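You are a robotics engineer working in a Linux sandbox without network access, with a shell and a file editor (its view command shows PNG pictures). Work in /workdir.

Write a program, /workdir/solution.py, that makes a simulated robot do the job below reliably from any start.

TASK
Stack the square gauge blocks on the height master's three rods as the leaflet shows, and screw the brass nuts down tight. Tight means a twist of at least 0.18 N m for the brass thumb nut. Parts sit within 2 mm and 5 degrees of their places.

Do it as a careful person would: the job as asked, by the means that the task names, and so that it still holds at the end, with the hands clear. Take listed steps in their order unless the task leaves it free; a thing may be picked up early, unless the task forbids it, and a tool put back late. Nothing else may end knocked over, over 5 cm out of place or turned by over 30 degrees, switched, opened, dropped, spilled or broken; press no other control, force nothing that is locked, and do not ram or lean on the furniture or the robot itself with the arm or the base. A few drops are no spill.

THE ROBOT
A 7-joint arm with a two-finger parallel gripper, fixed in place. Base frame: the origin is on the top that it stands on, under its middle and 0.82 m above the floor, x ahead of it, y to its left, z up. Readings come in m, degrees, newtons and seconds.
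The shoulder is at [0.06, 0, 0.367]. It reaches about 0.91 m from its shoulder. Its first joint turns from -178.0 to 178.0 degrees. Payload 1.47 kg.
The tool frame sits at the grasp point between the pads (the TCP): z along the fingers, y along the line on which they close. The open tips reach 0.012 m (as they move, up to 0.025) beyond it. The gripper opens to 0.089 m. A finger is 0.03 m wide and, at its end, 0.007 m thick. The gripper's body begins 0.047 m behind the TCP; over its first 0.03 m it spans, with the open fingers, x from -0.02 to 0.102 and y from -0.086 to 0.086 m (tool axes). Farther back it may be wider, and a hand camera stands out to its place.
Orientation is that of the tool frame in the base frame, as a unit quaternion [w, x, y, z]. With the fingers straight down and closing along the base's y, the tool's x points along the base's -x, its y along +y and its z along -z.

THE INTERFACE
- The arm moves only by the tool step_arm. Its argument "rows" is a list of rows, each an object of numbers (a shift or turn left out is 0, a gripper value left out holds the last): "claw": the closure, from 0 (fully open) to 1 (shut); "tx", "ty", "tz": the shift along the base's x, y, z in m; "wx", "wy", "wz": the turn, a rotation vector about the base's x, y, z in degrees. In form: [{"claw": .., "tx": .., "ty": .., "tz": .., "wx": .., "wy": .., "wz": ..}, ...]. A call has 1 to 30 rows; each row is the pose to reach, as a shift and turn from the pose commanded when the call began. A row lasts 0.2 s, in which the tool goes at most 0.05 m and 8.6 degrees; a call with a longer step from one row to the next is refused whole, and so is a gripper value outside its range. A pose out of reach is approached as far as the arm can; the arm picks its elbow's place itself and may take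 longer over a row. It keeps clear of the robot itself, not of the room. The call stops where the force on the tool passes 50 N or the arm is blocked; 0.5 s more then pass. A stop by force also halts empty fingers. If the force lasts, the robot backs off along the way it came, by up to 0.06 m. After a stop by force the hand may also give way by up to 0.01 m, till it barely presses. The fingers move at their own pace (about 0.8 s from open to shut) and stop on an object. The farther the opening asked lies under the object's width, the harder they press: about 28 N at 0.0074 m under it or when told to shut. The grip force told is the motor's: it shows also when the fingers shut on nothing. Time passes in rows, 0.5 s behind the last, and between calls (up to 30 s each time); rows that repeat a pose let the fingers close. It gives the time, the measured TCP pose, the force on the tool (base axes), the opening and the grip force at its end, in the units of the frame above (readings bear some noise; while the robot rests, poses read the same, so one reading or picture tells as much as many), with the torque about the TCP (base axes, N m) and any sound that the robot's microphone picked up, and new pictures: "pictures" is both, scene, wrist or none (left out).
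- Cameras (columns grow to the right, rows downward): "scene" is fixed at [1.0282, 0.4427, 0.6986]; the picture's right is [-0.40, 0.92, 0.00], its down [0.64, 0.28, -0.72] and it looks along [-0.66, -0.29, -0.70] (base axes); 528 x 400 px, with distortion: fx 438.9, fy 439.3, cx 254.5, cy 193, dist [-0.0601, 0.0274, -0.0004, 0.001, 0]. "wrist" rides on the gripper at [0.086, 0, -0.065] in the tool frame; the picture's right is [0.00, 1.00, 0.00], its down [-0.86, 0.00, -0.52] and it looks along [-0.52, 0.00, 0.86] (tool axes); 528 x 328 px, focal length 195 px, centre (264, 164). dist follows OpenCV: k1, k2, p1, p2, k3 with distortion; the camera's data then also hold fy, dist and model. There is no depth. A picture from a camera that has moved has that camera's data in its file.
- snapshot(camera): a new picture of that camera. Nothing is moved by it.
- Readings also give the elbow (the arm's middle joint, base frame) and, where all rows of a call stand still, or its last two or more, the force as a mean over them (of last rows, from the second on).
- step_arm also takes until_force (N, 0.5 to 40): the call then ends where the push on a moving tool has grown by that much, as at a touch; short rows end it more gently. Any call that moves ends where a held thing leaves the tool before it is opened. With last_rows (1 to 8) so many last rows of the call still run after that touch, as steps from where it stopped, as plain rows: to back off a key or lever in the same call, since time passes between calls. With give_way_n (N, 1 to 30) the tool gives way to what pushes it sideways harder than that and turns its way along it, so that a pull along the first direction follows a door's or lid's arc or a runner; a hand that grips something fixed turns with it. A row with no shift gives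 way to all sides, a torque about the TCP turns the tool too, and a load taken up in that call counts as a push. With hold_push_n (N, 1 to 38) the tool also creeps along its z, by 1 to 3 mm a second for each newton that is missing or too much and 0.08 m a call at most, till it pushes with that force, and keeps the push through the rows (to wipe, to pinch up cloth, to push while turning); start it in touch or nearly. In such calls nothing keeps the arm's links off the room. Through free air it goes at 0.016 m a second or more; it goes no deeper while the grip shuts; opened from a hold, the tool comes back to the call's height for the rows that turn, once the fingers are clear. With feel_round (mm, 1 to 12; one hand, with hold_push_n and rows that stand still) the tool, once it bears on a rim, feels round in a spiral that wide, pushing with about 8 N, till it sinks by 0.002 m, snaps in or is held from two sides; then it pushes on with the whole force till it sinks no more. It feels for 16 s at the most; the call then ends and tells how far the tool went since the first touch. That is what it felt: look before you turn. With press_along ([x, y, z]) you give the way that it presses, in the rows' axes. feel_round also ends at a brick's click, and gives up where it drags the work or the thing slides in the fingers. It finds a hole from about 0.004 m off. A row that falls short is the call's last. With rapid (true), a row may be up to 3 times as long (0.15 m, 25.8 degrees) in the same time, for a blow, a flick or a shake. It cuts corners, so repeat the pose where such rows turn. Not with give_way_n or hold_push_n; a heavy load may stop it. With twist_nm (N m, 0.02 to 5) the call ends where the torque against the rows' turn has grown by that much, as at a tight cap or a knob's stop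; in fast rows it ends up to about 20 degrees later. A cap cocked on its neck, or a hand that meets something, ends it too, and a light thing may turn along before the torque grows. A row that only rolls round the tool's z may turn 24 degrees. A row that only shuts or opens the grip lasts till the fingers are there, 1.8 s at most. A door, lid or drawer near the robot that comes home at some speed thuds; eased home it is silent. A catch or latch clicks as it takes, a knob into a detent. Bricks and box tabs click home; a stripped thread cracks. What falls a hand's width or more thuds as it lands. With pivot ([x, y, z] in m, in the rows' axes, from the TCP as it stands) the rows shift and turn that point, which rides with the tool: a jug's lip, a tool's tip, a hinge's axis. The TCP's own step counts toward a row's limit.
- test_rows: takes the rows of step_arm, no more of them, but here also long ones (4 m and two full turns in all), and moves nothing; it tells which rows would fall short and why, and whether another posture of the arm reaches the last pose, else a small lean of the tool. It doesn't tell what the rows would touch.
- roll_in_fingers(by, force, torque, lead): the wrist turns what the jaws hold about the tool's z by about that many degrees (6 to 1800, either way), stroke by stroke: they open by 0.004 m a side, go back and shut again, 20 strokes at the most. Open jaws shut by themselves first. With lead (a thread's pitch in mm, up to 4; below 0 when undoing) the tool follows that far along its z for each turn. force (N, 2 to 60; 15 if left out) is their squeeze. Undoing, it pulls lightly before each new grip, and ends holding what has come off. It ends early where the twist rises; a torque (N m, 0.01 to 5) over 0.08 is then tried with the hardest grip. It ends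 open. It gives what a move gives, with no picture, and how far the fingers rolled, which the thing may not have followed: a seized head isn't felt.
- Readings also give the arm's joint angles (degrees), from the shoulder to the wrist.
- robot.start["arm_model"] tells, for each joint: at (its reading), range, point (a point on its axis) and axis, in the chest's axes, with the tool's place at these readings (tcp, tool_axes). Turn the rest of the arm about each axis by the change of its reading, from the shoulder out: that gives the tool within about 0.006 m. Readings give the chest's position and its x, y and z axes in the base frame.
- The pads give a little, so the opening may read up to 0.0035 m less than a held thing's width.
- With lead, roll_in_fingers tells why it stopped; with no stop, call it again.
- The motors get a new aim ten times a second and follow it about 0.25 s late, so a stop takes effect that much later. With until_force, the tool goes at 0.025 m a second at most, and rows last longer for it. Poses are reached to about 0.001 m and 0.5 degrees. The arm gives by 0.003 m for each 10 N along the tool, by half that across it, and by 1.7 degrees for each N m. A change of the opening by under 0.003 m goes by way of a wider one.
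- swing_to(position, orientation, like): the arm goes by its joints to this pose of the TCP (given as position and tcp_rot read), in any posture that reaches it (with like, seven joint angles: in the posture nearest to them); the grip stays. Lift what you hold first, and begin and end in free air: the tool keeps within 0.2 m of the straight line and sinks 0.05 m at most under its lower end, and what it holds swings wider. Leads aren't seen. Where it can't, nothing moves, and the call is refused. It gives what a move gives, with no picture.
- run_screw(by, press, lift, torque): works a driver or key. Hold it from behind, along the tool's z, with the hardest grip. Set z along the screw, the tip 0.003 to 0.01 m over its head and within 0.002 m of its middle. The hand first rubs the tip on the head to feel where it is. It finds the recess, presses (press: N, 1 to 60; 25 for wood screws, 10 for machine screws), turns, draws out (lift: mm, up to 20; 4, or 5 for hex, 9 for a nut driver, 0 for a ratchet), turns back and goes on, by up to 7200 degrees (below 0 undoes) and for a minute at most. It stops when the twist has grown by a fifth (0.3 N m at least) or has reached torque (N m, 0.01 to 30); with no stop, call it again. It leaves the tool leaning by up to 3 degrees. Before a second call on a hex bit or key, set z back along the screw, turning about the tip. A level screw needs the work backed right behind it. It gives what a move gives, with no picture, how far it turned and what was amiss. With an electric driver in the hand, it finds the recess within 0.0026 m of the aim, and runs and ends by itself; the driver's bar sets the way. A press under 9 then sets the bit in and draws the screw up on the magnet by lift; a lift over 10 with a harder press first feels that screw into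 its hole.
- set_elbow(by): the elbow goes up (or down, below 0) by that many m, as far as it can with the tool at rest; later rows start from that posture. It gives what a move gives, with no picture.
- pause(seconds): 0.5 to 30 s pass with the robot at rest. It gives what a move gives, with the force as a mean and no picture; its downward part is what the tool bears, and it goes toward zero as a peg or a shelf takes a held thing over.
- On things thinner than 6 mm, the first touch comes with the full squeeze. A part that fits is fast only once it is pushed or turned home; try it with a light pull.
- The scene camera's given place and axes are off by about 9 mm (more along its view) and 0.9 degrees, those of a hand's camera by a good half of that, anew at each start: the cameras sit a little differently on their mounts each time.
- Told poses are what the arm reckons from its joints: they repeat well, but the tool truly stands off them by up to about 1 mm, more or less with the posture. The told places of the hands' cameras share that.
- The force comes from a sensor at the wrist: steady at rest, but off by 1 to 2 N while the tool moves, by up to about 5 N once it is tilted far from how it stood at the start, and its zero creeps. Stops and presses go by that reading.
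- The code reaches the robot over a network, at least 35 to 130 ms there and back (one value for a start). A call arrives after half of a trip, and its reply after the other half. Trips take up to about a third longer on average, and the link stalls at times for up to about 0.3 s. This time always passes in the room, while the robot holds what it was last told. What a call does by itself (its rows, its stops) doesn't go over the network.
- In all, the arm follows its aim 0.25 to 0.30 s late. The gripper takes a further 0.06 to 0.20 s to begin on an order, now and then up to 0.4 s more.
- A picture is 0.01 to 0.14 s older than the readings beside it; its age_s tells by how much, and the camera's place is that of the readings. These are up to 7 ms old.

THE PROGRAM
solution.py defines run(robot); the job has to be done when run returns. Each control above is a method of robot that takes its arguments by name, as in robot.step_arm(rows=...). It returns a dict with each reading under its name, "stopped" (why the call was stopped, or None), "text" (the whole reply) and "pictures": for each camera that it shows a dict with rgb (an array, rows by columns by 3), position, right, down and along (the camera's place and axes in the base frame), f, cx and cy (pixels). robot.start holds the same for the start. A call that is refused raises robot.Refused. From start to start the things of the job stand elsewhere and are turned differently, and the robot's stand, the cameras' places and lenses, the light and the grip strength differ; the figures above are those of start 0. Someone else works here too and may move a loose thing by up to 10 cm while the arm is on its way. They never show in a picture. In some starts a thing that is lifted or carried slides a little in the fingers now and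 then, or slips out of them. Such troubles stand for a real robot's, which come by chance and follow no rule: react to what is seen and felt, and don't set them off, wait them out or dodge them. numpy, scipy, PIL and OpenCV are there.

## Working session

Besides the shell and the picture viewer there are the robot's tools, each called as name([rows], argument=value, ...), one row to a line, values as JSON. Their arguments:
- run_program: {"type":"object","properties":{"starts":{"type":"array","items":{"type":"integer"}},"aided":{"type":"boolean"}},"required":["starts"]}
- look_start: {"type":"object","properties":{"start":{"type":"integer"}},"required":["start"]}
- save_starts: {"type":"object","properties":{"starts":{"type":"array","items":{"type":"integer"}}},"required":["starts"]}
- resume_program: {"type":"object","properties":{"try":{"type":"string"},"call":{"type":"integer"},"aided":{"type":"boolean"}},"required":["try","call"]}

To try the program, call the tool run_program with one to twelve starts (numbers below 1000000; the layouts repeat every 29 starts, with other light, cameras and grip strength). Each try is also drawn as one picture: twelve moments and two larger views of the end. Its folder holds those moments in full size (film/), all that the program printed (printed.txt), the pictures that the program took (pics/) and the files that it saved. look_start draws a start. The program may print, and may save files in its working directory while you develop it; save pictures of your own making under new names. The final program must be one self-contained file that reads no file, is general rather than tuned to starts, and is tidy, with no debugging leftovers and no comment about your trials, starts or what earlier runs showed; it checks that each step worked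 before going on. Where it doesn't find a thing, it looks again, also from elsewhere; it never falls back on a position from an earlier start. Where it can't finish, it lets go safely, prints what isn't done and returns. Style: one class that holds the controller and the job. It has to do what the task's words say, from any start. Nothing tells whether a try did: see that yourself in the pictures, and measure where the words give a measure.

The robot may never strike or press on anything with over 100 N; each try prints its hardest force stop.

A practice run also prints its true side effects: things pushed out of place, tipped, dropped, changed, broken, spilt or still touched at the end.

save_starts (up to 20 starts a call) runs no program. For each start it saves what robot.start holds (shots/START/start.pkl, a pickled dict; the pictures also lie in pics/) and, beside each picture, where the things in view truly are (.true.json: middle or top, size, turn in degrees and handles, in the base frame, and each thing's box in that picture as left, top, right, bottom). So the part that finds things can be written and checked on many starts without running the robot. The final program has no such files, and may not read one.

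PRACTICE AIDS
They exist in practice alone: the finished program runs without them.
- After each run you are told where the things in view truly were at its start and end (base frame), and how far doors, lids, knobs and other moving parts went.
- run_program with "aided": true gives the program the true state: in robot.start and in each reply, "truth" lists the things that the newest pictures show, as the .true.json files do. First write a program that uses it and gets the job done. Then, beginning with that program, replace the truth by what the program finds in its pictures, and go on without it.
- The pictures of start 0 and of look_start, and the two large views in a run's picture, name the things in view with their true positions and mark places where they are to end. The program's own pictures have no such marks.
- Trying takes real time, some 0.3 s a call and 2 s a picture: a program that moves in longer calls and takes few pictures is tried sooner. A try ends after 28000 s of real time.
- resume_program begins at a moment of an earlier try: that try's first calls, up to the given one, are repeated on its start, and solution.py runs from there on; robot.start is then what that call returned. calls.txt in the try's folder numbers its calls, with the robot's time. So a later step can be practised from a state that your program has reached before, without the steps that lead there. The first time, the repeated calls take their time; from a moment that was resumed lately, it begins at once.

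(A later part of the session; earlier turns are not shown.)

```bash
    def put_on_rod(self, part, access):
        if not self.approach(access):
            return False
        self.allow_for_slide()
        top = RODS[part.rod][1]
        rest = top - THREAD_LEAD_IN if part.is_nut else part.seat
        side = access.pose @ inv(access.grip)
        above = shifted(side, UP * (top + 0.008 + part.size[2] / 2 - side[2, 3])) @ inv(self.held.pose)
        self.glide(above)
        seated = self.held and self.lower_over_rod(top, rest)
        if seated:
            part.on_rod = True
            self.let_go(frame(self.held_pose()[:3, 3], heading_of(self.base[:3, 0])))
        self.nudge(UP * (above[2, 3] + 0.012 - self.tool[2, 3]))
        return bool(seated)

    def lower_over_rod(self, top, rest):
        """Lower the held part till it stands at the height `rest`, easing it sideways as the rod asks."""
        free = self.force
        for _ in range(8):
            entered = self.held_bottom() < top - 0.003
            goal = rest - 0.005 if entered or rest > top - 0.01 else top - 0.009
            touched = not self.nudge(UP * (goal - self.held_bottom()), until_force=5)
            if not self.held:
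                return False
            if touched and self.held_bottom() < rest + 0.002:
                return self.held_bottom() > rest - 0.004
            if touched and self.held_bottom() > top - 0.003:
                self.feel_for_hole()
            else:
                self.nudge((self.force - free) * (1, 1, 0) / SIDE_STIFFNESS)
            if not self.held or self.held_bottom() < rest - 0.004:
                return False
        return False

    def feel_for_hole(self):
        self.step([{}] * 3, hold_push_n=8, feel_round=5, press_along=[0, 0, -1])

    def allow_for_slide(self):
        self.held.now = self.held_hole()

    def screw_down(self, nut):
        """Run the nut down in strokes of the wrist, then twist it home."""
        rod = self.rod_pose(nut.rod, nut.seat + 0.004 + TIP)[:3, 3]
        rod[:2] = nut.pose[:2, 3]
        self.map_room(without=nut)
        first, stroke = self.free_stroke(rod)
        start = hand(rod, first, 0)
        self.set_gap(AJAR)
        access = self.access(start, 0.04 * UP)
        if not (access and self.approach(access) and self.glide(start, until_force=6)):
            raise RuntimeError(f"the hand cannot get at the {self.name(nut)}")
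        needed = 360 * (RODS[nut.rod][1] - THREAD_LEAD_IN - nut.seat) / PITCH
        turned = 0.0
        while turned < needed + 1080:
            turned += self.twist(start, stroke, 24, 0.08)
            if self.stopped and turned > needed - 540:
                break
        else:
            raise RuntimeError(f"the {self.name(nut)} does not come down on its stack")
        bore = False
        for _ in range(3):
            self.twist(start, 100, 4, TIGHT + 0.02)
            bore = bore or self.stopped
        self.twist(start, 100, 4, 0.4)
        self.set_gap(AJAR)
        self.nudge(0.05 * UP)
        nut.pose = self.rod_pose(nut.rod, nut.seat + nut.size[2] / 2)
        self.map_room()
        if not bore:
            print(f"The fingers slid on the {self.name(nut)} before it was felt to be tight.")

    def free_stroke(self, at):
        """The heading to start from and the longest clockwise turn about `at` that keeps the hand clear."""
        headings = self.bearing(at) + np.arange(130, -131, -10)
        clear = [self.clearance(hand(at, heading, 0), AJAR) > 0.002 for heading in headings]
        runs = [(j - i, -i) for i in range(len(clear)) for j in range(i, len(clear)) if all(clear[i:j + 1])]
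        length, first = max(runs, default=(0, 0))
        if length < 4:
            raise RuntimeError("there is no room to turn the nut")
        return headings[-first], 10 * length

    def twist(self, start, angle, pace, torque):
        """Grip the nut anew at the pose `start` and turn it clockwise; gives how far the hand went."""
        def behind():
            return -wrap(heading_of(self.tool[:3, 0]) - heading_of(start[:3, 0]) + 150) + 150

        self.set_gap(AJAR)
        self.nudge(turn=behind() * UP, turn_pace=24)
        self.glide(start)
        self.set_gap(0)
        if abs(self.gap - NUT_WIDTH) > 0.002:
            raise RuntimeError("the nut is not between the fingers")
        self.nudge(-UP * PITCH * angle / 360, -angle * UP, turn_pace=pace, twist_nm=torque)
        return behind()

    # ----------------------------------------------------------------- planning

    def solids(self):
        """Everything known to stand in the room, as boxes."""
        solids = [box(frame((0.002, 0.04, 0.08)), (0.29, 0.36, 0.042), 0.004),
                  box(frame((*self.arm.points[0, :2], 0.27)), (0.11, 0.11, 0.34), 0.012)]
        if self.leaflet is not None:
            board = self.leaflet @ frame(roll=-LEAFLET_LEAN) @ frame(UP * LEAFLET_SIZE[2] / 2)
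            solids.append(box(board, LEAFLET_SIZE, 0.007))
        if self.base is not None:
            solids.append(box(self.base @ frame(UP * BASE_SIZE[2] / 2), BASE_SIZE))
            solids += [box(self.rod_pose(rod, top / 2), (ROD_WIDTH, ROD_WIDTH, top), 0.001)
                       for rod, (_, top) in enumerate(RODS)]
        return solids + [part for part in self.parts if part.pose is not None]

    def map_room(self, without=None):
        """Renew the points that the hand keeps clear of, and the height below which the room is unknown."""
        self.cloud = np.vstack([np.insert(carry(solid.pose, shell(*solid.size)), 3, solid.margin, axis=1)
                                for solid in self.solids() if solid is not without])
        self.floor = 0.27 if self.leaflet is None else 0.05 if self.table is None else 0.0

    def clearance(self, pose, gap, load=None):
        """The least distance from the hand, and from what it carries, to anything in the room."""
        middles, halves = hand_boxes(round(gap, 3))
        least = (carry(pose, middles)[:, 2] - halves @ np.abs(pose[2, :3])).min() - self.floor
        local = carry(inv(pose), self.cloud[:, :3])
        near = (np.abs(local - (0.027, 0, -0.095)) < (0.125, 0.13, 0.2)).all(1)
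        local, margins = local[near], self.cloud[near, 3]
        apart = norm(np.maximum(np.abs(local[:, None] - middles) - halves, 0), axis=2).min(1)
        if load:
            outside = np.maximum(np.abs(carry(inv(load.pose), local)) - load.part.size / 2, 0)
            apart = np.minimum(apart, norm(outside, axis=1))
        return (apart - margins).min(initial=min(least, 0.03))

    def access(self, pose, way_out, grip=None, load=None):
        """How the arm gets to `pose` along a straight line, and how awkward that is; None if it cannot."""
        hover = shifted(pose, way_out)
        if any(norm((hover - other)[:3, 3]) < 0.03 and norm(turn_between(hover, other)) < 8
               for other in self.unreachable):
            return None
        joints = self.posture(hover)
        deep = None if joints is None else self.posture(pose, joints)
        if deep is None or np.abs(deep - joints).max() > 50:
            return None
        room = []
        for share in np.linspace(0, 1, int(norm(way_out) / 0.012) + 2):
            room.append(self.clearance(shifted(pose, share * way_out), AJAR, load if share else None))
            if room[-1] < 0.002:
                return None
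        strain = (max(abs(deep[2]), abs(deep[4]) / 2) / 60) ** 2 + max(abs(joints[6]) - 140, 0) / 100 \
            + max(deep[3] - 160, 50 - deep[3], 0) / 20
        return Record(pose=pose, way_out=way_out, grip=grip, joints=joints,
                      cost=strain + 2 * np.mean(np.clip(1 - np.array(room) / 0.012, 0, 1) ** 2))

    def sides(self, pose, part):
        """The upright part's frames between whose y faces the fingers may close."""
        return [pose @ frame(yaw=yaw) for yaw in range(0, 360, 30 if part.is_nut else 90)]

    def plan(self, part, goals, lift):
        """The best grip that takes a part from where it lies to one of `goals`, coming down by `lift`."""
        self.map_room(without=part)
        best = None
        for cost, grip in grips(part.size[0], part.size[2], part.is_nut):
            if best and cost + 0.3 > best.cost:
                break
            load = Record(part=part, pose=inv(grip))
            picks = [self.access(side @ grip, -0.07 * (side @ grip)[:3, 2], grip, load)
                     for side in self.sides(part.pose, part)]
            if not any(picks):
                continue
            places = [self.access(goal @ grip, lift * UP, grip) for goal in goals]
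            for pick, place in product(filter(None, picks), filter(None, places)):
                total = cost + pick.cost + place.cost + np.abs(pick.joints - place.joints).max() / 1000
                if best is None or total < best.cost:
                    best = Record(cost=total, pick=pick, place=place)
        self.map_room()
        return best

    def plan_onto_rod(self, part):
        top = RODS[part.rod][1]
        rest = top - THREAD_LEAD_IN if part.is_nut else part.seat
        return self.plan(part, self.sides(self.rod_pose(part.rod, rest + part.size[2] / 2), part), top + 0.03 - rest)

    def plan_onto_table(self, part):
        return None

    # ----------------------------------------------------------------- seeing

    def survey(self):
        """Find the base, the leaflet and the parts, and learn how the hand camera really sits."""
        self.nudge(UP * max(0.35 - self.tool[2, 3], 0))
        views = self.find_base()
        bearing = self.bearing(self.base[:3, 3])
        for swing, reach, heading, tilt in ((22, 0.45, 90, 31), (10, 0.58, 30, 31), (20, 0.3, -60, 15)):
            views += self.look(self.polar(bearing + swing, reach), bearing + heading, tilt, 0.42)
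        self.align_on_base(views)
        self.find_leaflet(views)
        views += self.look_round_base()
        for gate in (0.02, 0.01, 0.005, 0.003):
            self.adjust(self.find_holes(views, gate)[:10], calibrate=True)
        self.fit_base(views)
        self.find_leaflet(views)
        self.take_stock(views, calibrate=True)
        self.fit_base(views)
        known = [part.pose[:3, 3] for part in self.parts if part.pose is not None]
        self.table = Delaunay(np.vstack([carry(self.base, CORNERS * BASE_SIZE / 2), *known])[:, :2])
        self.map_room()

    def polar(self, bearing, reach):
        return carry(frame(self.arm.points[0] * (1, 1, 0), bearing), np.array([reach, 0, 0.02]))

    def look_round_base(self):
        middle = carry(self.base, BASE_SIZE[2] * UP)
        return [view for heading, tilt, distance in ((-145, 10, 0.25), (-85, 0, 0.24), (-30, 12, 0.27),
                                                     (30, 0, 0.24), (85, 12, 0.27), (145, 5, 0.25))
                for view in self.look(middle, self.bearing(middle) + heading, tilt, distance)]

    def viewpoint(self, target, heading, tilt, distance):
        """A reachable tool pose, and its joints, from which the camera faces `target`; None if there is none."""
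        for extra in (0, 0.03, 0.06, 0.1, 0.15):
            camera = hand(target, heading, tilt) @ self.mount
            camera[:3, 3] = target - camera[:3, 2] * (distance + extra)
            pose = camera @ inv(self.mount)
            if self.clearance(pose, OPEN) >= 0.028:
                joints = self.posture(pose)
                if joints is not None and joints[3] < 168:
                    return pose, joints
        return None

    def look(self, target, heading, tilt, distance):
        """Go and look at `target`; gives a list that holds the view, or none if the arm cannot get there."""
        self.set_gap(OPEN)
        viewpoint = self.viewpoint(target, heading, tilt, distance)
        return [self.snap()] if viewpoint and self.travel(*viewpoint) else []

    def snap(self):
        picture = self.robot.snapshot(camera="wrist")["pictures"]["wrist"]
        view = Record(told=camera_pose(picture), focal=picture["f"], rgb=picture["rgb"].astype(np.float32),
                      centre=np.array([picture["cx"], picture["cy"]]) - 0.5, dots=None)
        view.grey = cv2.GaussianBlur(view.rgb.mean(2), (5, 5), 0.6)
        view.fingers = np.zeros_like(view.grey)
        for middle, half in zip(*hand_boxes(round(self.gap, 3))):
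            corners = middle + CORNERS * (half + 0.003)
            if corners[:, 2].max() > -0.05:
                corners[:, 2] = np.maximum(corners[:, 2], -0.06)
                outline = cv2.convexHull(self.pixels(view, carry(self.tool, corners)).astype(np.int32))
                cv2.fillConvexPoly(view.fingers, outline, np.nan)
        return view

    def eye(self, view):
        return carry(view.told, self.lens[:3, 3])

    def pixels(self, view, points):
        local = carry(inv(view.told @ self.lens), points)
        return local[..., :2] / np.maximum(local[..., 2:], 1e-3) * view.focal + view.centre

    def at_height(self, view, pixels, height):
        """Where the lines of sight through these pixels reach that height."""
        camera = view.told @ self.lens
        rays = np.insert((pixels - view.centre) / view.focal, 2, 1, axis=-1) @ camera[:3, :3].T
        return camera[:3, 3] + rays * (height - camera[2, 3]) / rays[..., 2:]

    def sample(self, view, image, points):
        """The image's values at these points of the room, NaN where they are out of view."""
        return read(image + view.fingers, self.pixels(view, points))

    def in_sight(self, view, points):
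        """Whether the view shows level faces at these points, steeply enough and with nothing large before them."""
        eye = self.eye(view)
        shown = np.isfinite(self.sample(view, view.grey, points))
        shown &= eye[2] - points[:, 2] > 0.57 * norm(eye - points, axis=1)
        for solid in self.solids():
            if solid.size.max() > 0.2:
                shown &= ~hides(box(solid.pose, solid.size + (0.016, 0.016, 0.004)), eye, points)
        return shown

    def find_base(self):
        """Look down from high up, first where the scene camera points, till a dark bar of the base's size shows."""
        scene = camera_pose(self.robot.start["pictures"]["scene"])
        aim = self.bearing(scene[:3, 3] - scene[:3, 2] * scene[2, 3] / scene[2, 2])
        for swing in (0, -50, 50, -100, 100):
            middle = self.polar(aim + swing, 0.43)
            views = [view for heading in (-90, 0, 90) for view in self.look(middle, aim + swing + heading, 25, 0.42)]
            score, pose = self.match_base(views, middle, 0.3, range(0, 180, 4)) if views else (0, None)
            if score > 0.5:
                self.base = pose
                return views
        raise RuntimeError("the height master's base is not to be seen")

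    def match_base(self, views, middle, reach, yaws):
        """How well, and at which pose, a dark bar with a light surround fits the views."""
        step, rim = 0.003, 44
        grid = level_grid((*middle[:2], BASE_SIZE[2]), reach + rim * step, step)
        plan = np.nanmedian([np.log(self.sample(view, view.grey, grid) / np.percentile(view.grey, 80) + 0.05)
                             for view in views], axis=0)
        plan = cv2.morphologyEx(np.nan_to_num(plan, nan=-0.7).astype(np.float32), cv2.MORPH_OPEN, np.ones((6, 6)))
        half, inner, found = BASE_SIZE[:2] / 2, np.s_[rim:-rim, rim:-rim], []
        for yaw in yaws:
            local = carry(frame(yaw=-yaw), level_grid((0, 0, 0), rim * step, step))[..., :2]
            within = np.abs(local) < half - 0.002
            zones = [within.all(2)] + [(np.abs(side * local[..., axis] - half[axis] - 0.01) < 0.008)
                                       & within[..., 1 - axis] for axis, side in product((0, 1), (-1, 1))]
            inside, *around = (cv2.filter2D(plan, -1, zone / zone.sum())[inner] for zone in zones)
            score = (np.min(around, axis=0) + np.mean(around, axis=0)) / 2 - inside
            found.append((score.max(), yaw, *grid[inner].reshape(-1, 3)[score.argmax(), :2]))
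        score, yaw, x, y = max(found)
        return score, frame((x, y, 0), yaw)

    def align_on_base(self, views):
        """Take out most of the camera's mounting error, so that the views agree on where the base is."""
        ends = np.array([(-0.08, 0, BASE_SIZE[2]), (0.08, 0, BASE_SIZE[2])])
        marks = [Record(at=at, seen=[]) for at in carry(self.base, ends)]
        yaws = heading_of(self.base[:3, 0]) + np.arange(-5, 6)
        for view in views:
            score, pose = self.match_base([view], self.base[:3, 3], 0.04, yaws)
            for mark, at in zip(marks, carry(pose, ends)):
                if score > 0.5:
                    mark.seen.append((view, self.pixels(view, at)))
        self.adjust(marks, calibrate=True, noise=1.5)
        self.base = self.match_base(views, self.base[:3, 3], 0.04, yaws)[1]

    def fit_outline(self, views, solid, stages, dark=False):
        """Shift and turn a box till the rim of its top lies on edges in the views; gives strength and pose."""
        pose, half = solid.pose, solid.size / 2
        normals = np.array([(1, 0, 0), (-1, 0, 0), (0, 1, 0), (0, -1, 0)])
        rim = (normals[:, None] + np.linspace(-0.8, 0.8, 16 if dark else 7)[:, None] * np.cross(normals, UP)[:, None]
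               + UP) * half
        probes = rim[:, :, None] + np.array([-0.0011, 0.0011, 0.006, 0.011][:4 if dark else 2])[:, None] \
            * normals[:, None, None]
        for shift, turn in stages:
            shifts = np.linspace(-shift, shift, 9 if shift else 1)
            poses = [pose @ frame(yaw=yaw) for yaw in np.linspace(-turn, turn, 9 if shift else 31)]
            poses = np.array([shifted(turned, pose[:3, :2] @ by) for turned in poses for by in product(shifts, shifts)])
            points = np.einsum("pij,snkj->psnki", poses[:, :3, :3], probes) + poses[:, None, None, None, :3, 3]
            score, total = np.zeros(len(poses)), 1e-9
            for view in views:
                eye = carry(inv(pose), self.eye(view)) - half * UP
                values = self.sample(view, view.grey, points)
                rise = values[..., 1] - values[..., 0]
                use = np.isfinite(values).all((0, 3))
                if dark:
                    use &= (normals @ eye < np.abs(normals) @ half - 0.1 * eye[2])[:, None]
                    rise = np.where(values[..., 2:].min(3) > values[..., 0] + rise / 2, np.maximum(rise, 0), 0)
                else:
                    rise = np.abs(np.nanmean(rise, axis=2, keepdims=True))
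                weight = use / norm(eye) ** 2
                score += np.nansum(weight * np.sqrt(rise), axis=(1, 2))
                total += weight.sum()
            pose = poses[score.argmax()]
        return score.max() / total, pose

    def fit_base(self, views):
        """Fit the base to its outline, with its x axis toward the tall rod: the lettering then runs along -y."""
        yaws = heading_of(self.base[:3, 0]) + np.arange(-4, 5)
        rough = self.match_base(views, self.base[:3, 3], 0.02, yaws)[1]
        lift = frame(UP * (BASE_SIZE[2] / 2 - 0.001))
        stages = ((0.008, 3), (0.003, 1.2), (0.0012, 0.5), (0.0004, 0.16))
        strength, pose = self.fit_outline(views, box(rough @ lift, BASE_SIZE), stages, dark=True)
        self.base = pose @ inv(lift)
        strip = np.array(list(product(np.arange(-0.09, 0.09, 0.001), np.arange(0.016, 0.031, 0.001), BASE_SIZE[2:])))
        right, left = (np.nanmedian([np.nanstd(self.sample(view, view.grey, carry(self.base, strip * (1, side, 1))))
                                     for view in views]) for side in (-1, 1))
        if left > right:
            self.base = self.base @ frame(yaw=180)
        self.map_room()
        return strength

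    def find_leaflet(self, views):
        """Place the leaning leaflet by the brass nuts that are printed on it."""
        step, lean = 0.005, frame(roll=-LEAFLET_LEAN)
        grid = level_grid(self.base[:3, 3], 0.65, step)
        spots = carry(lean, np.insert(PRINTED_NUTS, 1, 0, axis=1))
        tints = [np.minimum(view.rgb[..., 0], 1.3 * view.rgb[..., 1]) - view.rgb[..., 2] for view in views]
        tints = [cv2.GaussianBlur(np.clip(tint - 20, 0, 50), (0, 0), 1.5) for tint in tints]
        layers = [np.sqrt(np.nan_to_num(np.nanmedian([self.sample(view, tint, grid + spot * UP)
                                                      for view, tint in zip(views, tints)], axis=0))) for spot in spots]
        found = []
        for yaw in range(360):
            score = np.mean([cv2.warpAffine(layer, np.array([[1, 0, -x], [0, 1, -y]]), layer.shape)
                             for layer, (x, y, _) in zip(layers, carry(frame(yaw=yaw), spots) / step)], axis=0)
            found.append((score.max(), yaw, *grid.reshape(-1, 3)[score.argmax(), :2]))
        score, yaw, x, y = max(found)
        if score < 3.5:
            raise RuntimeError("the leaflet is not to be seen")
        self.leaflet = frame((x, y, 0), yaw)
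        self.map_room()

    def dark_dots(self, view, middle, reach):
        """Hole-sized dark dots on the level plane about `middle`: their pixels and how marked they are."""
        grid = level_grid(middle, reach + 0.012, 0.001)
        plan = read(view.grey, self.pixels(view, grid)) + 10
        soft = np.exp(cv2.GaussianBlur(np.log(plan), (7, 7), 1.3))
        ring = np.min([np.roll(soft, by, (0, 1)) for by in
                       ((8, 0), (-8, 0), (0, 8), (0, -8), (6, 6), (6, -6), (-6, 6), (-6, -6))], axis=0)
        depth = np.nan_to_num(np.log(ring / soft))
        peaks = np.argwhere(((depth > 0.06) & (depth == maximum_filter(depth, 11)))[8:-8, 8:-8]) + 8
        dots = np.zeros((len(peaks), 3))
        for dot, (row, col) in zip(dots, peaks):
            near = np.s_[row - 6:row + 7, col - 6:col + 7]
            weight = np.nan_to_num(np.maximum(0.6 * ring[row, col] + 0.4 * soft[row, col] - plan[near], 0)) + 1e-9
            dot[:] = np.average(grid[near].reshape(-1, 3), axis=0, weights=weight.ravel())
        return self.pixels(view, dots), depth[tuple(peaks.T)]

    def find_holes(self, views, gate):
        """Places at the heights of the parts' tops on which dark dots of several views agree, surest first."""
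        for view in views:
            if view.dots is None:
                eye = self.eye(view)
                view.dots, view.marked = self.dark_dots(view, (*eye[:2], 0.022), min(1.4 * eye[2], 0.45))
        views = [view for view in views if len(view.dots)]
        seeds = [np.zeros((0, 3))]
        for view, height in product(views, np.arange(0.009, 0.052, max(0.0025, gate / 2))):
            points = self.at_height(view, view.dots, height)
            seeds.append(points[self.in_sight(view, points)])
        seeds = np.vstack(seeds)
        support, chances, nearest = np.zeros(len(seeds)), np.ones(len(seeds)), []
        for view in views:
            coarseness = norm(seeds - self.eye(view), axis=1) / view.focal
            miss, index = cKDTree(view.dots).query(self.pixels(view, seeds))
            miss *= coarseness / (gate + coarseness / 2)
            weight = self.in_sight(view, seeds) * np.minimum(0.0013 / coarseness, 1)
            support += weight * np.maximum(1 - miss ** 2, 0) * np.minimum(view.marked[index] / 0.2, 1)
            chances += weight
            nearest.append(np.where((miss < 1) & (weight > 0), index, -1))
        score, nearest, holes = support / chances, np.transpose(nearest), []
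        while score.max(initial=0) > 0.25:
            best = score.argmax()
            seen = [(view, view.dots[index]) for view, index in zip(views, nearest[best]) if index >= 0]
            if len(seen) > 1:
                holes.append(Record(at=seeds[best], score=score[best], seen=seen))
            score[((nearest == nearest[best]) & (nearest >= 0)).sum(1) > 0.4 * (nearest >= 0).sum(1)] = 0
            score[norm(seeds[:, :2] - seeds[best, :2], axis=1) < 0.02] = 0
        return holes

    def adjust(self, marks, calibrate=False, noise=0.4):
        """Move the marks, and the camera on its mount if asked, till the marks fall where they were seen."""
        spread = np.array([0.004, 0.004, 0.008, 0.5, 0.5, 0.5])
        sightings = {}
        for index, mark in enumerate(marks):
            for view, pixel in mark.seen:
                sightings.setdefault(id(view), []).append((view, index, pixel))
        groups = [(group[0][0], [entry[1] for entry in group], np.array([entry[2] for entry in group]))
                  for group in sightings.values()]

        def misfit(values):
            if calibrate:
                self.lens = frame(values[:3] * spread[:3], *values[3:6] * spread[3:])
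            points = values[6:].reshape(-1, 3) / 1000
            return np.concatenate([values[:6] * noise] + [(self.pixels(view, points[indices]) - pixels).ravel()
                                                          for view, indices, pixels in groups])

        lens = np.r_[self.lens[:3, 3], Rotation.from_matrix(self.lens[:3, :3]).as_euler("ZYX", degrees=True)]
        values = np.r_[lens / spread, np.ravel([mark.at for mark in marks]) * 1000]
        values = least_squares(misfit, values, loss="soft_l1", f_scale=noise, max_nfev=25).x
        misfit(values)
        for mark, at in zip(marks, values[6:].reshape(-1, 3) / 1000):
            mark.at = at

    def well_seen(self, at, views):
        """Whether these views show a place closely, and from sides far enough apart to tell its height."""
        rays = np.array([self.eye(view) - at for view in views if self.in_sight(view, at[None])[0]]).reshape(-1, 3)
        if (norm(rays, axis=1) < 0.33).sum() < 2 or len(rays) < 3:
            return False
        slopes, weights = rays[:, :2] / rays[:, 2:], (0.2 / norm(rays, axis=1)) ** 2
        return weights @ norm(slopes - np.average(slopes, axis=0, weights=weights), axis=1) ** 2 > 0.2

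    def inspect(self, at, views):
        """Add views of a place, each from a side that is still missing, till it is well seen."""
        if self.well_seen(at, views):
            return
        sides = [(self.bearing(at) + heading, tilt) for heading in range(-135, 181, 45) for tilt in (5, 31, 50)]
        sides = [(side, viewpoint[0]) for side in sides if (viewpoint := self.viewpoint(at, *side, 0.21))]
        for _ in range(min(5, len(sides))):
            rays = [self.eye(view) - at for view in views if self.in_sight(view, at[None])[0]]
            rays = np.array([ray / norm(ray) for ray in rays if norm(ray) < 0.33]).reshape(-1, 3)
            worth = [norm(rays + (pose @ self.mount)[:3, 2], axis=1).min(initial=0.6)
                     - norm(turn_between(self.tool, pose)) / 900 - 2 * (pose @ self.mount)[2, 3] for _, pose in sides]
            views += self.look(at, *sides.pop(int(np.argmax(worth)))[0], 0.21)
            if self.well_seen(at, views):
                return

    def appearance(self, hole):
        """The tone of a top against the table round it, and its yellowness, in the views with the least glint."""
        circle = np.array([carry(frame(yaw=yaw), np.array([1.0, 0, 0])) for yaw in range(0, 360, 15)])
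        looks = []
        for view, _ in hole.seen:
            red, green, blue = np.nanmedian(read(view.rgb, self.pixels(view, hole.at + 0.0085 * circle)), axis=0)
            around = np.vstack([hole.at * (1, 1, 0) + radius * circle for radius in (0.04, 0.06)])
            table = np.nanpercentile(self.sample(view, view.grey, around), 70)
            looks.append(((red + green + blue) / 3 / table, (red - blue) / (red + 1)))
        tones, yellows = np.transpose(looks)
        return np.nanpercentile(tones, 25), np.nanpercentile(yellows, 75)

    def take_stock(self, views, calibrate=False):
        """Look closely at every hole that the views hint at, and tell the parts apart by height and colour."""
        loose = [part for part in self.parts if not part.on_rod]
        for hole in self.find_holes(views, 0.003):
            known = any(part.pose is not None and norm(part.pose[:2, 3] - hole.at[:2]) < 0.005 for part in loose)
            if hole.score > 0.35 and not known:
                self.inspect(hole.at, views)
        holes = [hole for hole in self.find_holes(views, 0.002) if hole.score > 0.4 and len(hole.seen) > 2]
        self.adjust(holes, calibrate)
        for part in loose:
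            if part.pose is not None:
                same = [hole for hole in holes if norm(part.pose[:2, 3] - hole.at[:2]) < 0.005]
                holes = [hole for hole in holes if not any(hole is other for other in same)]
                if not same and self.well_seen(carry(part.pose, UP * part.size[2] / 2), views):
                    self.lose(part)
        missing = [part for part in loose if part.pose is None]
        misfit = np.zeros((len(holes), len(missing)))
        for row, hole in zip(misfit, holes):
            tone, yellow = hole.looks = self.appearance(hole)
            row[:] = [((hole.at[2] + 0.0008 - part.size[2]) / 0.0012) ** 2 + (np.log(tone / LOOKS[part.kind][0]) / 0.2) ** 2
                      + ((yellow - LOOKS[part.kind][1]) / 0.2) ** 2 + (1 - hole.score) * 5 for part in missing]
        for row, column in zip(*linear_sum_assignment(np.minimum(np.nan_to_num(misfit, nan=15), 15))):
            if misfit[row, column] < 15:
                hole, part = holes[row], missing[column]
                part.pose = frame((*hole.at[:2], part.size[2] / 2))
                part.hole, part.misfit = hole, misfit[row, column]
                self.fit_yaw(part, [view for view, _ in hole.seen])
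        self.map_room()

    def fit_yaw(self, part, views):
        if not part.is_nut:
            part.pose = self.fit_outline(views, part, ((0, 45), (0, 4)))[1]

    def search(self, part):
        """Look for a part with fresh eyes: round where it was last, then over the whole table."""
        middle = carry(self.base, 0.02 * UP)
        bearing, reach = self.bearing(middle), norm(middle[:2] - self.arm.points[0, :2])
        places = [] if part.last_seen is None else [np.r_[part.last_seen[:2], 0.02]]
        places += [self.polar(bearing + swing, far) for swing, far in
                   ((0, reach), (0, 0.25), (0, 0.65), (20, 0.5), (-18, 0.5), (35, 0.25), (-35, 0.25), (15, 0.7))]
        for place in places:
            views = []
            self.inspect(place, views)
            self.take_stock(views)
            if part.pose is not None:
                return
        raise RuntimeError(f"the {self.name(part)} is not to be found")

    def hole_near(self, view, expected, reach):
        """The pixel of the most marked dark dot within `reach` of where a hole is expected, or None."""
        dots, marked = self.dark_dots(view, expected, reach)
        return dots[marked.argmax()] if marked.max(initial=0) > 0.12 else None

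    def look_again(self, part):
        """Check from close by that a part still lies where it was, and renew its pose."""
        view = self.snap()
        bore = carry(part.pose, UP * (part.size[2] / 2 - 0.0008))
        pixel = self.hole_near(view, bore, 0.002)
        if pixel is None:
            self.lose(part)
            return False
        part.pose = shifted(part.pose, self.at_height(view, pixel, bore[2]) - bore)
        self.fit_yaw(part, [view])
        return True

    def held_hole(self):
        """Where the held part's hole shows, as a point on the plane of its top in the part's frame, or None."""
        view, pose = self.snap(), self.held_pose()
        bore = carry(pose, UP * (self.held.part.size[2] / 2 - 0.0008))
        pixel = self.hole_near(view, bore, 0.015)
        return None if pixel is None else carry(inv(pose), self.at_height(view, pixel, bore[2]))

    # ----------------------------------------------------------------- the arm

    def note(self, reply):
        self.reply, self.stopped = reply, reply["stopped"]
        self.tool = frame(reply["position"])
        self.tool[:3, :3] = Rotation.from_quat(np.roll(reply["tcp_rot"], -1)).as_matrix()
        self.joints, self.gap = np.array(reply["joint angles"]), reply["finger_gap"]
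        self.force = np.array(reply["wrist_force"])

    def moved(self, reply):
        """Take in a move's reply; gives whether the move ran through with its load."""
        self.note(reply)
        if self.held and self.gap < self.held.part.size[0] - 0.005:
            self.held.part.last_seen, self.held = self.held_pose()[:3, 3], None
            return False
        return not self.stopped

    def step(self, rows, **guards):
        return self.moved(self.robot.step_arm(rows=[dict(row, claw=self.claw) for row in rows], **guards))

    def set_gap(self, gap):
        claw = float(np.clip(1 - gap / OPEN, 0, 1))
        if claw != self.claw:
            self.claw = claw
            self.step([{}])

    def nudge(self, shift=(0, 0, 0), turn=(0, 0, 0), pace=0.04, turn_pace=8, **guards):
        """Move in a straight line by this shift and turn; gives whether the move ran through."""
        count = int(np.ceil(max(norm(shift) / pace, norm(turn) / turn_pace, 1)))
        return self.step([dict(zip(("tx", "ty", "tz", "wx", "wy", "wz"), (np.r_[shift, turn] * row / count).tolist()))
                          for row in range(1, count + 1)], **guards)

    def glide(self, pose, **guards):
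        return self.nudge((pose - self.tool)[:3, 3], turn_between(self.tool, pose), **guards)

    def approach(self, access):
        hover = shifted(access.pose, access.way_out)
        loaded = self.held is not None
        if self.travel(hover, access.joints):
            return True
        if loaded == (self.held is not None):
            self.unreachable.append(hover)
        return False

    def travel(self, pose, joints):
        """Swing to a pose, rising first and coming down last as far as it takes to stay clear."""
        for rise, drop in sorted(product((0, 0.04, 0.08, 0.13, 0.2), repeat=2), key=sum):
            up, over = shifted(self.tool, rise * UP), shifted(pose, drop * UP)
            start = self.posture(up, self.joints) if rise else self.joints
            end = self.posture(over, joints) if drop else joints
            if start is None or end is None or not self.swing_is_clear(start, end):
                continue
            if rise and not self.glide(up):
                return False
            try:
                reply = self.robot.swing_to(position=over[:3, 3].tolist(), like=end.tolist(), orientation=np.roll(
                    Rotation.from_matrix(over[:3, :3]).as_quat(), 1).tolist())
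            except self.robot.Refused:
                return False
            return self.moved(reply) and (not drop or self.glide(pose)) and norm((self.tool - pose)[:3, 3]) < 0.005
        return False

    def swing_is_clear(self, start, end):
        count = int(np.clip(np.abs(end - start).max() / 3, 12, 60))
        room = [self.clearance(self.chain(joints)[0], self.gap, self.held) for joints in np.linspace(start, end, count)]
        return min(room) >= min(0.022, room[0] - 0.002, room[-1] - 0.002) and min(room) > 0.004

    def bearing(self, point):
        return heading_of(point[:2] - self.arm.points[0, :2])

    def chain(self, joints):
        """The tool's pose at these joint angles, and each joint's place and axis."""
        turns = Rotation.from_rotvec(self.arm.axes * (joints - self.arm.at)[:, None], degrees=True).as_matrix()
        pose, link, points, axes = np.eye(4), np.eye(4), [], []
        for turn, point, axis in zip(turns, self.arm.points, self.arm.axes):
            points.append(carry(pose, point))
            axes.append(pose[:3, :3] @ axis)
            link[:3, :3], link[:3, 3] = turn, point - turn @ point
            pose = pose @ link
        return pose @ self.arm.tool, np.array(points), np.array(axes)

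    def posture(self, pose, seed=None):
        """Joint angles for a tool pose, near `seed` or else with the elbow up; None if there are none."""
        if seed is None:
            bearing = self.bearing(pose[:3, 3])
            seed = [bearing, 20, 0, 110, 0, 50, wrap(bearing - heading_of(pose[:3, 1]) - 90)]
        low, high = self.arm.limits + [[6], [-6]]
        joints = np.clip(seed, low, high)
        for _ in range(25):
            tool, points, axes = self.chain(joints)
            error = np.r_[(pose - tool)[:3, 3], 0.3 * np.radians(turn_between(tool, pose))]
            if norm(error) < 3e-4:
                return joints
            jacobian = np.c_[np.cross(axes, tool[:3, 3] - points), 0.3 * axes].T
            ease = np.array([1, 1, 0.1, 1, 0.4, 1, 1])
            for _ in range(2):
                step = ease * (jacobian.T @ np.linalg.solve(jacobian * ease @ jacobian.T + 1e-4 * np.eye(6), error))
                ease = ease * ~((joints <= low) & (step < 0) | (joints >= high) & (step > 0))
            step = np.degrees(step)
            joints = np.clip(joints + step * min(1, 20 / np.abs(step).max()), low, high)
        return None


def run(robot):
    with warnings.catch_warnings():
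        warnings.simplefilter("ignore", RuntimeWarning)
        HeightMasterJob(robot).run()
EOF
cd ../v; cat > t6.py <<'EOF'
from d import *
from sol import *
import time; warnings.simplefilter('ignore')
def replay(D,X=None):
    class R:
        start=D['start']; Refused=KeyError
        def snapshot(s,camera): return dict(pictures=dict(wrist=s.pic))
    r=R(); j=HeightMasterJob(r); V=[]
    for l in D['log']:
        r.pic=l['pic']; j.tool=l['tool']; j.gap=l['gap']; V.append(j.snap())
        if X is not None: V[-1].told=V[-1].told@X
    j.look=lambda *a:[]; j.inspect=lambda *a:None
    return j,V
if __name__=='__main__':
  H=pickle.load(open('hol13.pkl','rb')); rng=np.random.default_rng(1); A=[]; out={}
  for n,D in data():
   for trial in range(int(sys.argv[1])):
    X=np.eye(4)
    if trial: X=H[n][1]@inv(frame(rng.normal(size=3)*(.006,.006,.009),*rng.normal(size=3)*.75))
    t0=time.time(); j,V=replay(D,X); b=[t for t in D['truth'] if t['name']=='master base'][0]
    sc,j.base=j.match_base(V[:3],j.polar(j.bearing(D['log'][1]['tool'][:3,3]),.43),.3,range(0,180,4))
    j.align_on_base(V[:6]); j.find_leaflet(V[:6])
    lf=[t for t in D['truth'] if 'leaflet' in t['name']][0]; E=lambda:(inv(frame((*lf['centre'][:2],0),lf['yaw'])@frame((0,-.098,0)))@j.leaflet)[:2,3]*1000
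    s=f'{n} {sc:.2f} leaf {E().round()}'
    for g in (.02,.01,.005,.003): j.adjust(j.find_holes(V[:12],g)[:10],calibrate=True)
    j.fit_base(V[:12]); j.find_leaflet(V[:12]); j.take_stock(V,True); st=j.fit_base(V)
    s+=f" {E().round()} base {st:.1f} {((j.base[:2,3]-b['centre'][:2])*1000).round(1)} {wrap(heading_of(j.base[:3,0])-b['yaw']):.1f}"
    es=[]
    for p in j.parts:
        if p.pose is None: s+=' MISSING '+j.name(p); continue
        t=min([t for t in D['truth'] if p.kind in t['name'] and abs(t['size'][2]-p.size[2])<.001],key=lambda t:norm(p.pose[:2,3]-t['centre'][:2]))
        es.append([*(p.pose[:2,3]-t['centre'][:2])*1000,(p.hole.at[2]-p.size[2])*1000,0 if p.is_nut else wrap(heading_of(p.pose[:3,0])-t['yaw'],90),p.misfit])
        if not trial: A.append((p.kind,*p.hole.looks,es[-1][2]))
    es=np.array(es)
    if not trial: out[n]=j.base,j.lens,j.leaflet
    if not trial or np.abs(es[:,:2]).max()>2.5 or 'MISS' in s or norm(j.base[:2,3]-b['centre'][:2])>.002: print(s,'blocks',es[:9,:2].mean(0).round(1),'nuts',es[9:,:2].mean(0).round(1),'max',np.abs(es).max(0).round(1),round(time.time()-t0))
  for k in LOOKS: print(k,np.percentile([a[1:] for a in A if a[0]==k],[0,50,100],axis=0).T.round(2).tolist())
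  pickle.dump(out,open('sol13.pkl','wb'))
EOF
python t6.py 3
```

```text
0 0.81 leaf [ 0. -4.] [ 1. -1.] base 7.2 [1.1 0.9] 0.2 blocks [ 1.3 -0. ] nuts [0.8 0.5] max [1.8 0.6 1.6 0.9 2. ] 8
1 0.69 leaf [-2.  1.] [0. 1.] base 7.4 [-0.9  0.6] 0.5 blocks [-0.5 -0.3] nuts [-0.5 -0. ] max [1.1 0.8 1.6 0.8 1.9] 9
2 0.83 leaf [ 1. -0.] [-2. -0.] base 8.2 [-0.8 -0. ] -0.1 blocks [-0.7 -0.6] nuts [-0.6  0. ] max [1.1 1.3 1.3 1.3 2.4] 10
3 0.65 leaf [4. 4.] [ 1. -1.] base 8.8 [0.  0.9] 0.7 blocks [0.5 0.9] nuts [0.4 0.9] max [1.1 1.9 1.9 2.  2.5] 9
4 0.74 leaf [-2.  2.] [ 3. -0.] base 6.0 [-0.7  0.2] -0.4 blocks [-0.1 -0.3] nuts [-0.5 -0.2] max [0.7 0.8 1.6 0.7 2. ] 9
5 0.79 leaf [3. 1.] [ 2. -1.] base 7.1 [-0.6  0.7] 0.2 blocks [-0.3 -0.1] nuts [-0.2  0.1] max [0.8 0.6 1.7 2.9 5.8] 8
7 0.84 leaf [ 0. -6.] [-2. -1.] base 7.0 [ 0.9 -0.3] -0.2 blocks [ 0.2 -1. ] nuts [ 0.2 -0.6] max [0.7 1.3 1.1 1.2 2.2] 8
11 0.73 leaf [ 2. -1.] [2. 1.] base 5.3 [0.6 1.2] -0.5 blocks [-0.7  0.3] nuts [0.1 0.5] max [1.2 0.8 1.8 1.7 3.7] 10
13 0.76 leaf [-1. -1.] [3. 3.] base 7.0 [-0.8  0.6] 0.3 blocks [-0.7  0.9] nuts [-1.1  0.8] max [1.4 1.4 1.1 1.3 2. ] 8
14 0.71 leaf [-4.  0.] [-5. -2.] base 7.8 [ 0.  -0.4] -0.1 blocks [ 1.  -1.4] nuts [ 0.8 -1.2] max [1.4 1.6 2.2 1.1 3. ] 8
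20 0.74 leaf [-1. -2.] [-0. -1.] base 7.2 [-0.2  0.3] -0.5 blocks [-0.4  0.1] nuts [-0.4  0.3] max [0.8 0.6 1.9 1.2 3.1] 8
27 0.89 leaf [ 3. -1.] [ 1. -2.] base 7.2 [-0.4 -0.3] 0.2 blocks [ 0.3 -0.6] nuts [-0.3 -0.5] max [0.7 1.  1.2 1.5 1.5] 7
steel [[0.64, 0.85, 0.97], [-0.12, -0.01, 0.07], [-1.85, -1.21, -0.74]]
ceramic [[1.0, 1.13, 1.26], [-0.04, 0.02, 0.09], [-1.86, -1.2, -0.28]]
carbide [[0.36, 0.41, 0.61], [-0.19, -0.07, 0.01], [-2.17, -1.24, -0.36]]
brass [[0.45, 0.62, 0.87], [0.5, 0.63, 0.67], [-1.04, -0.27, 0.16]]
```

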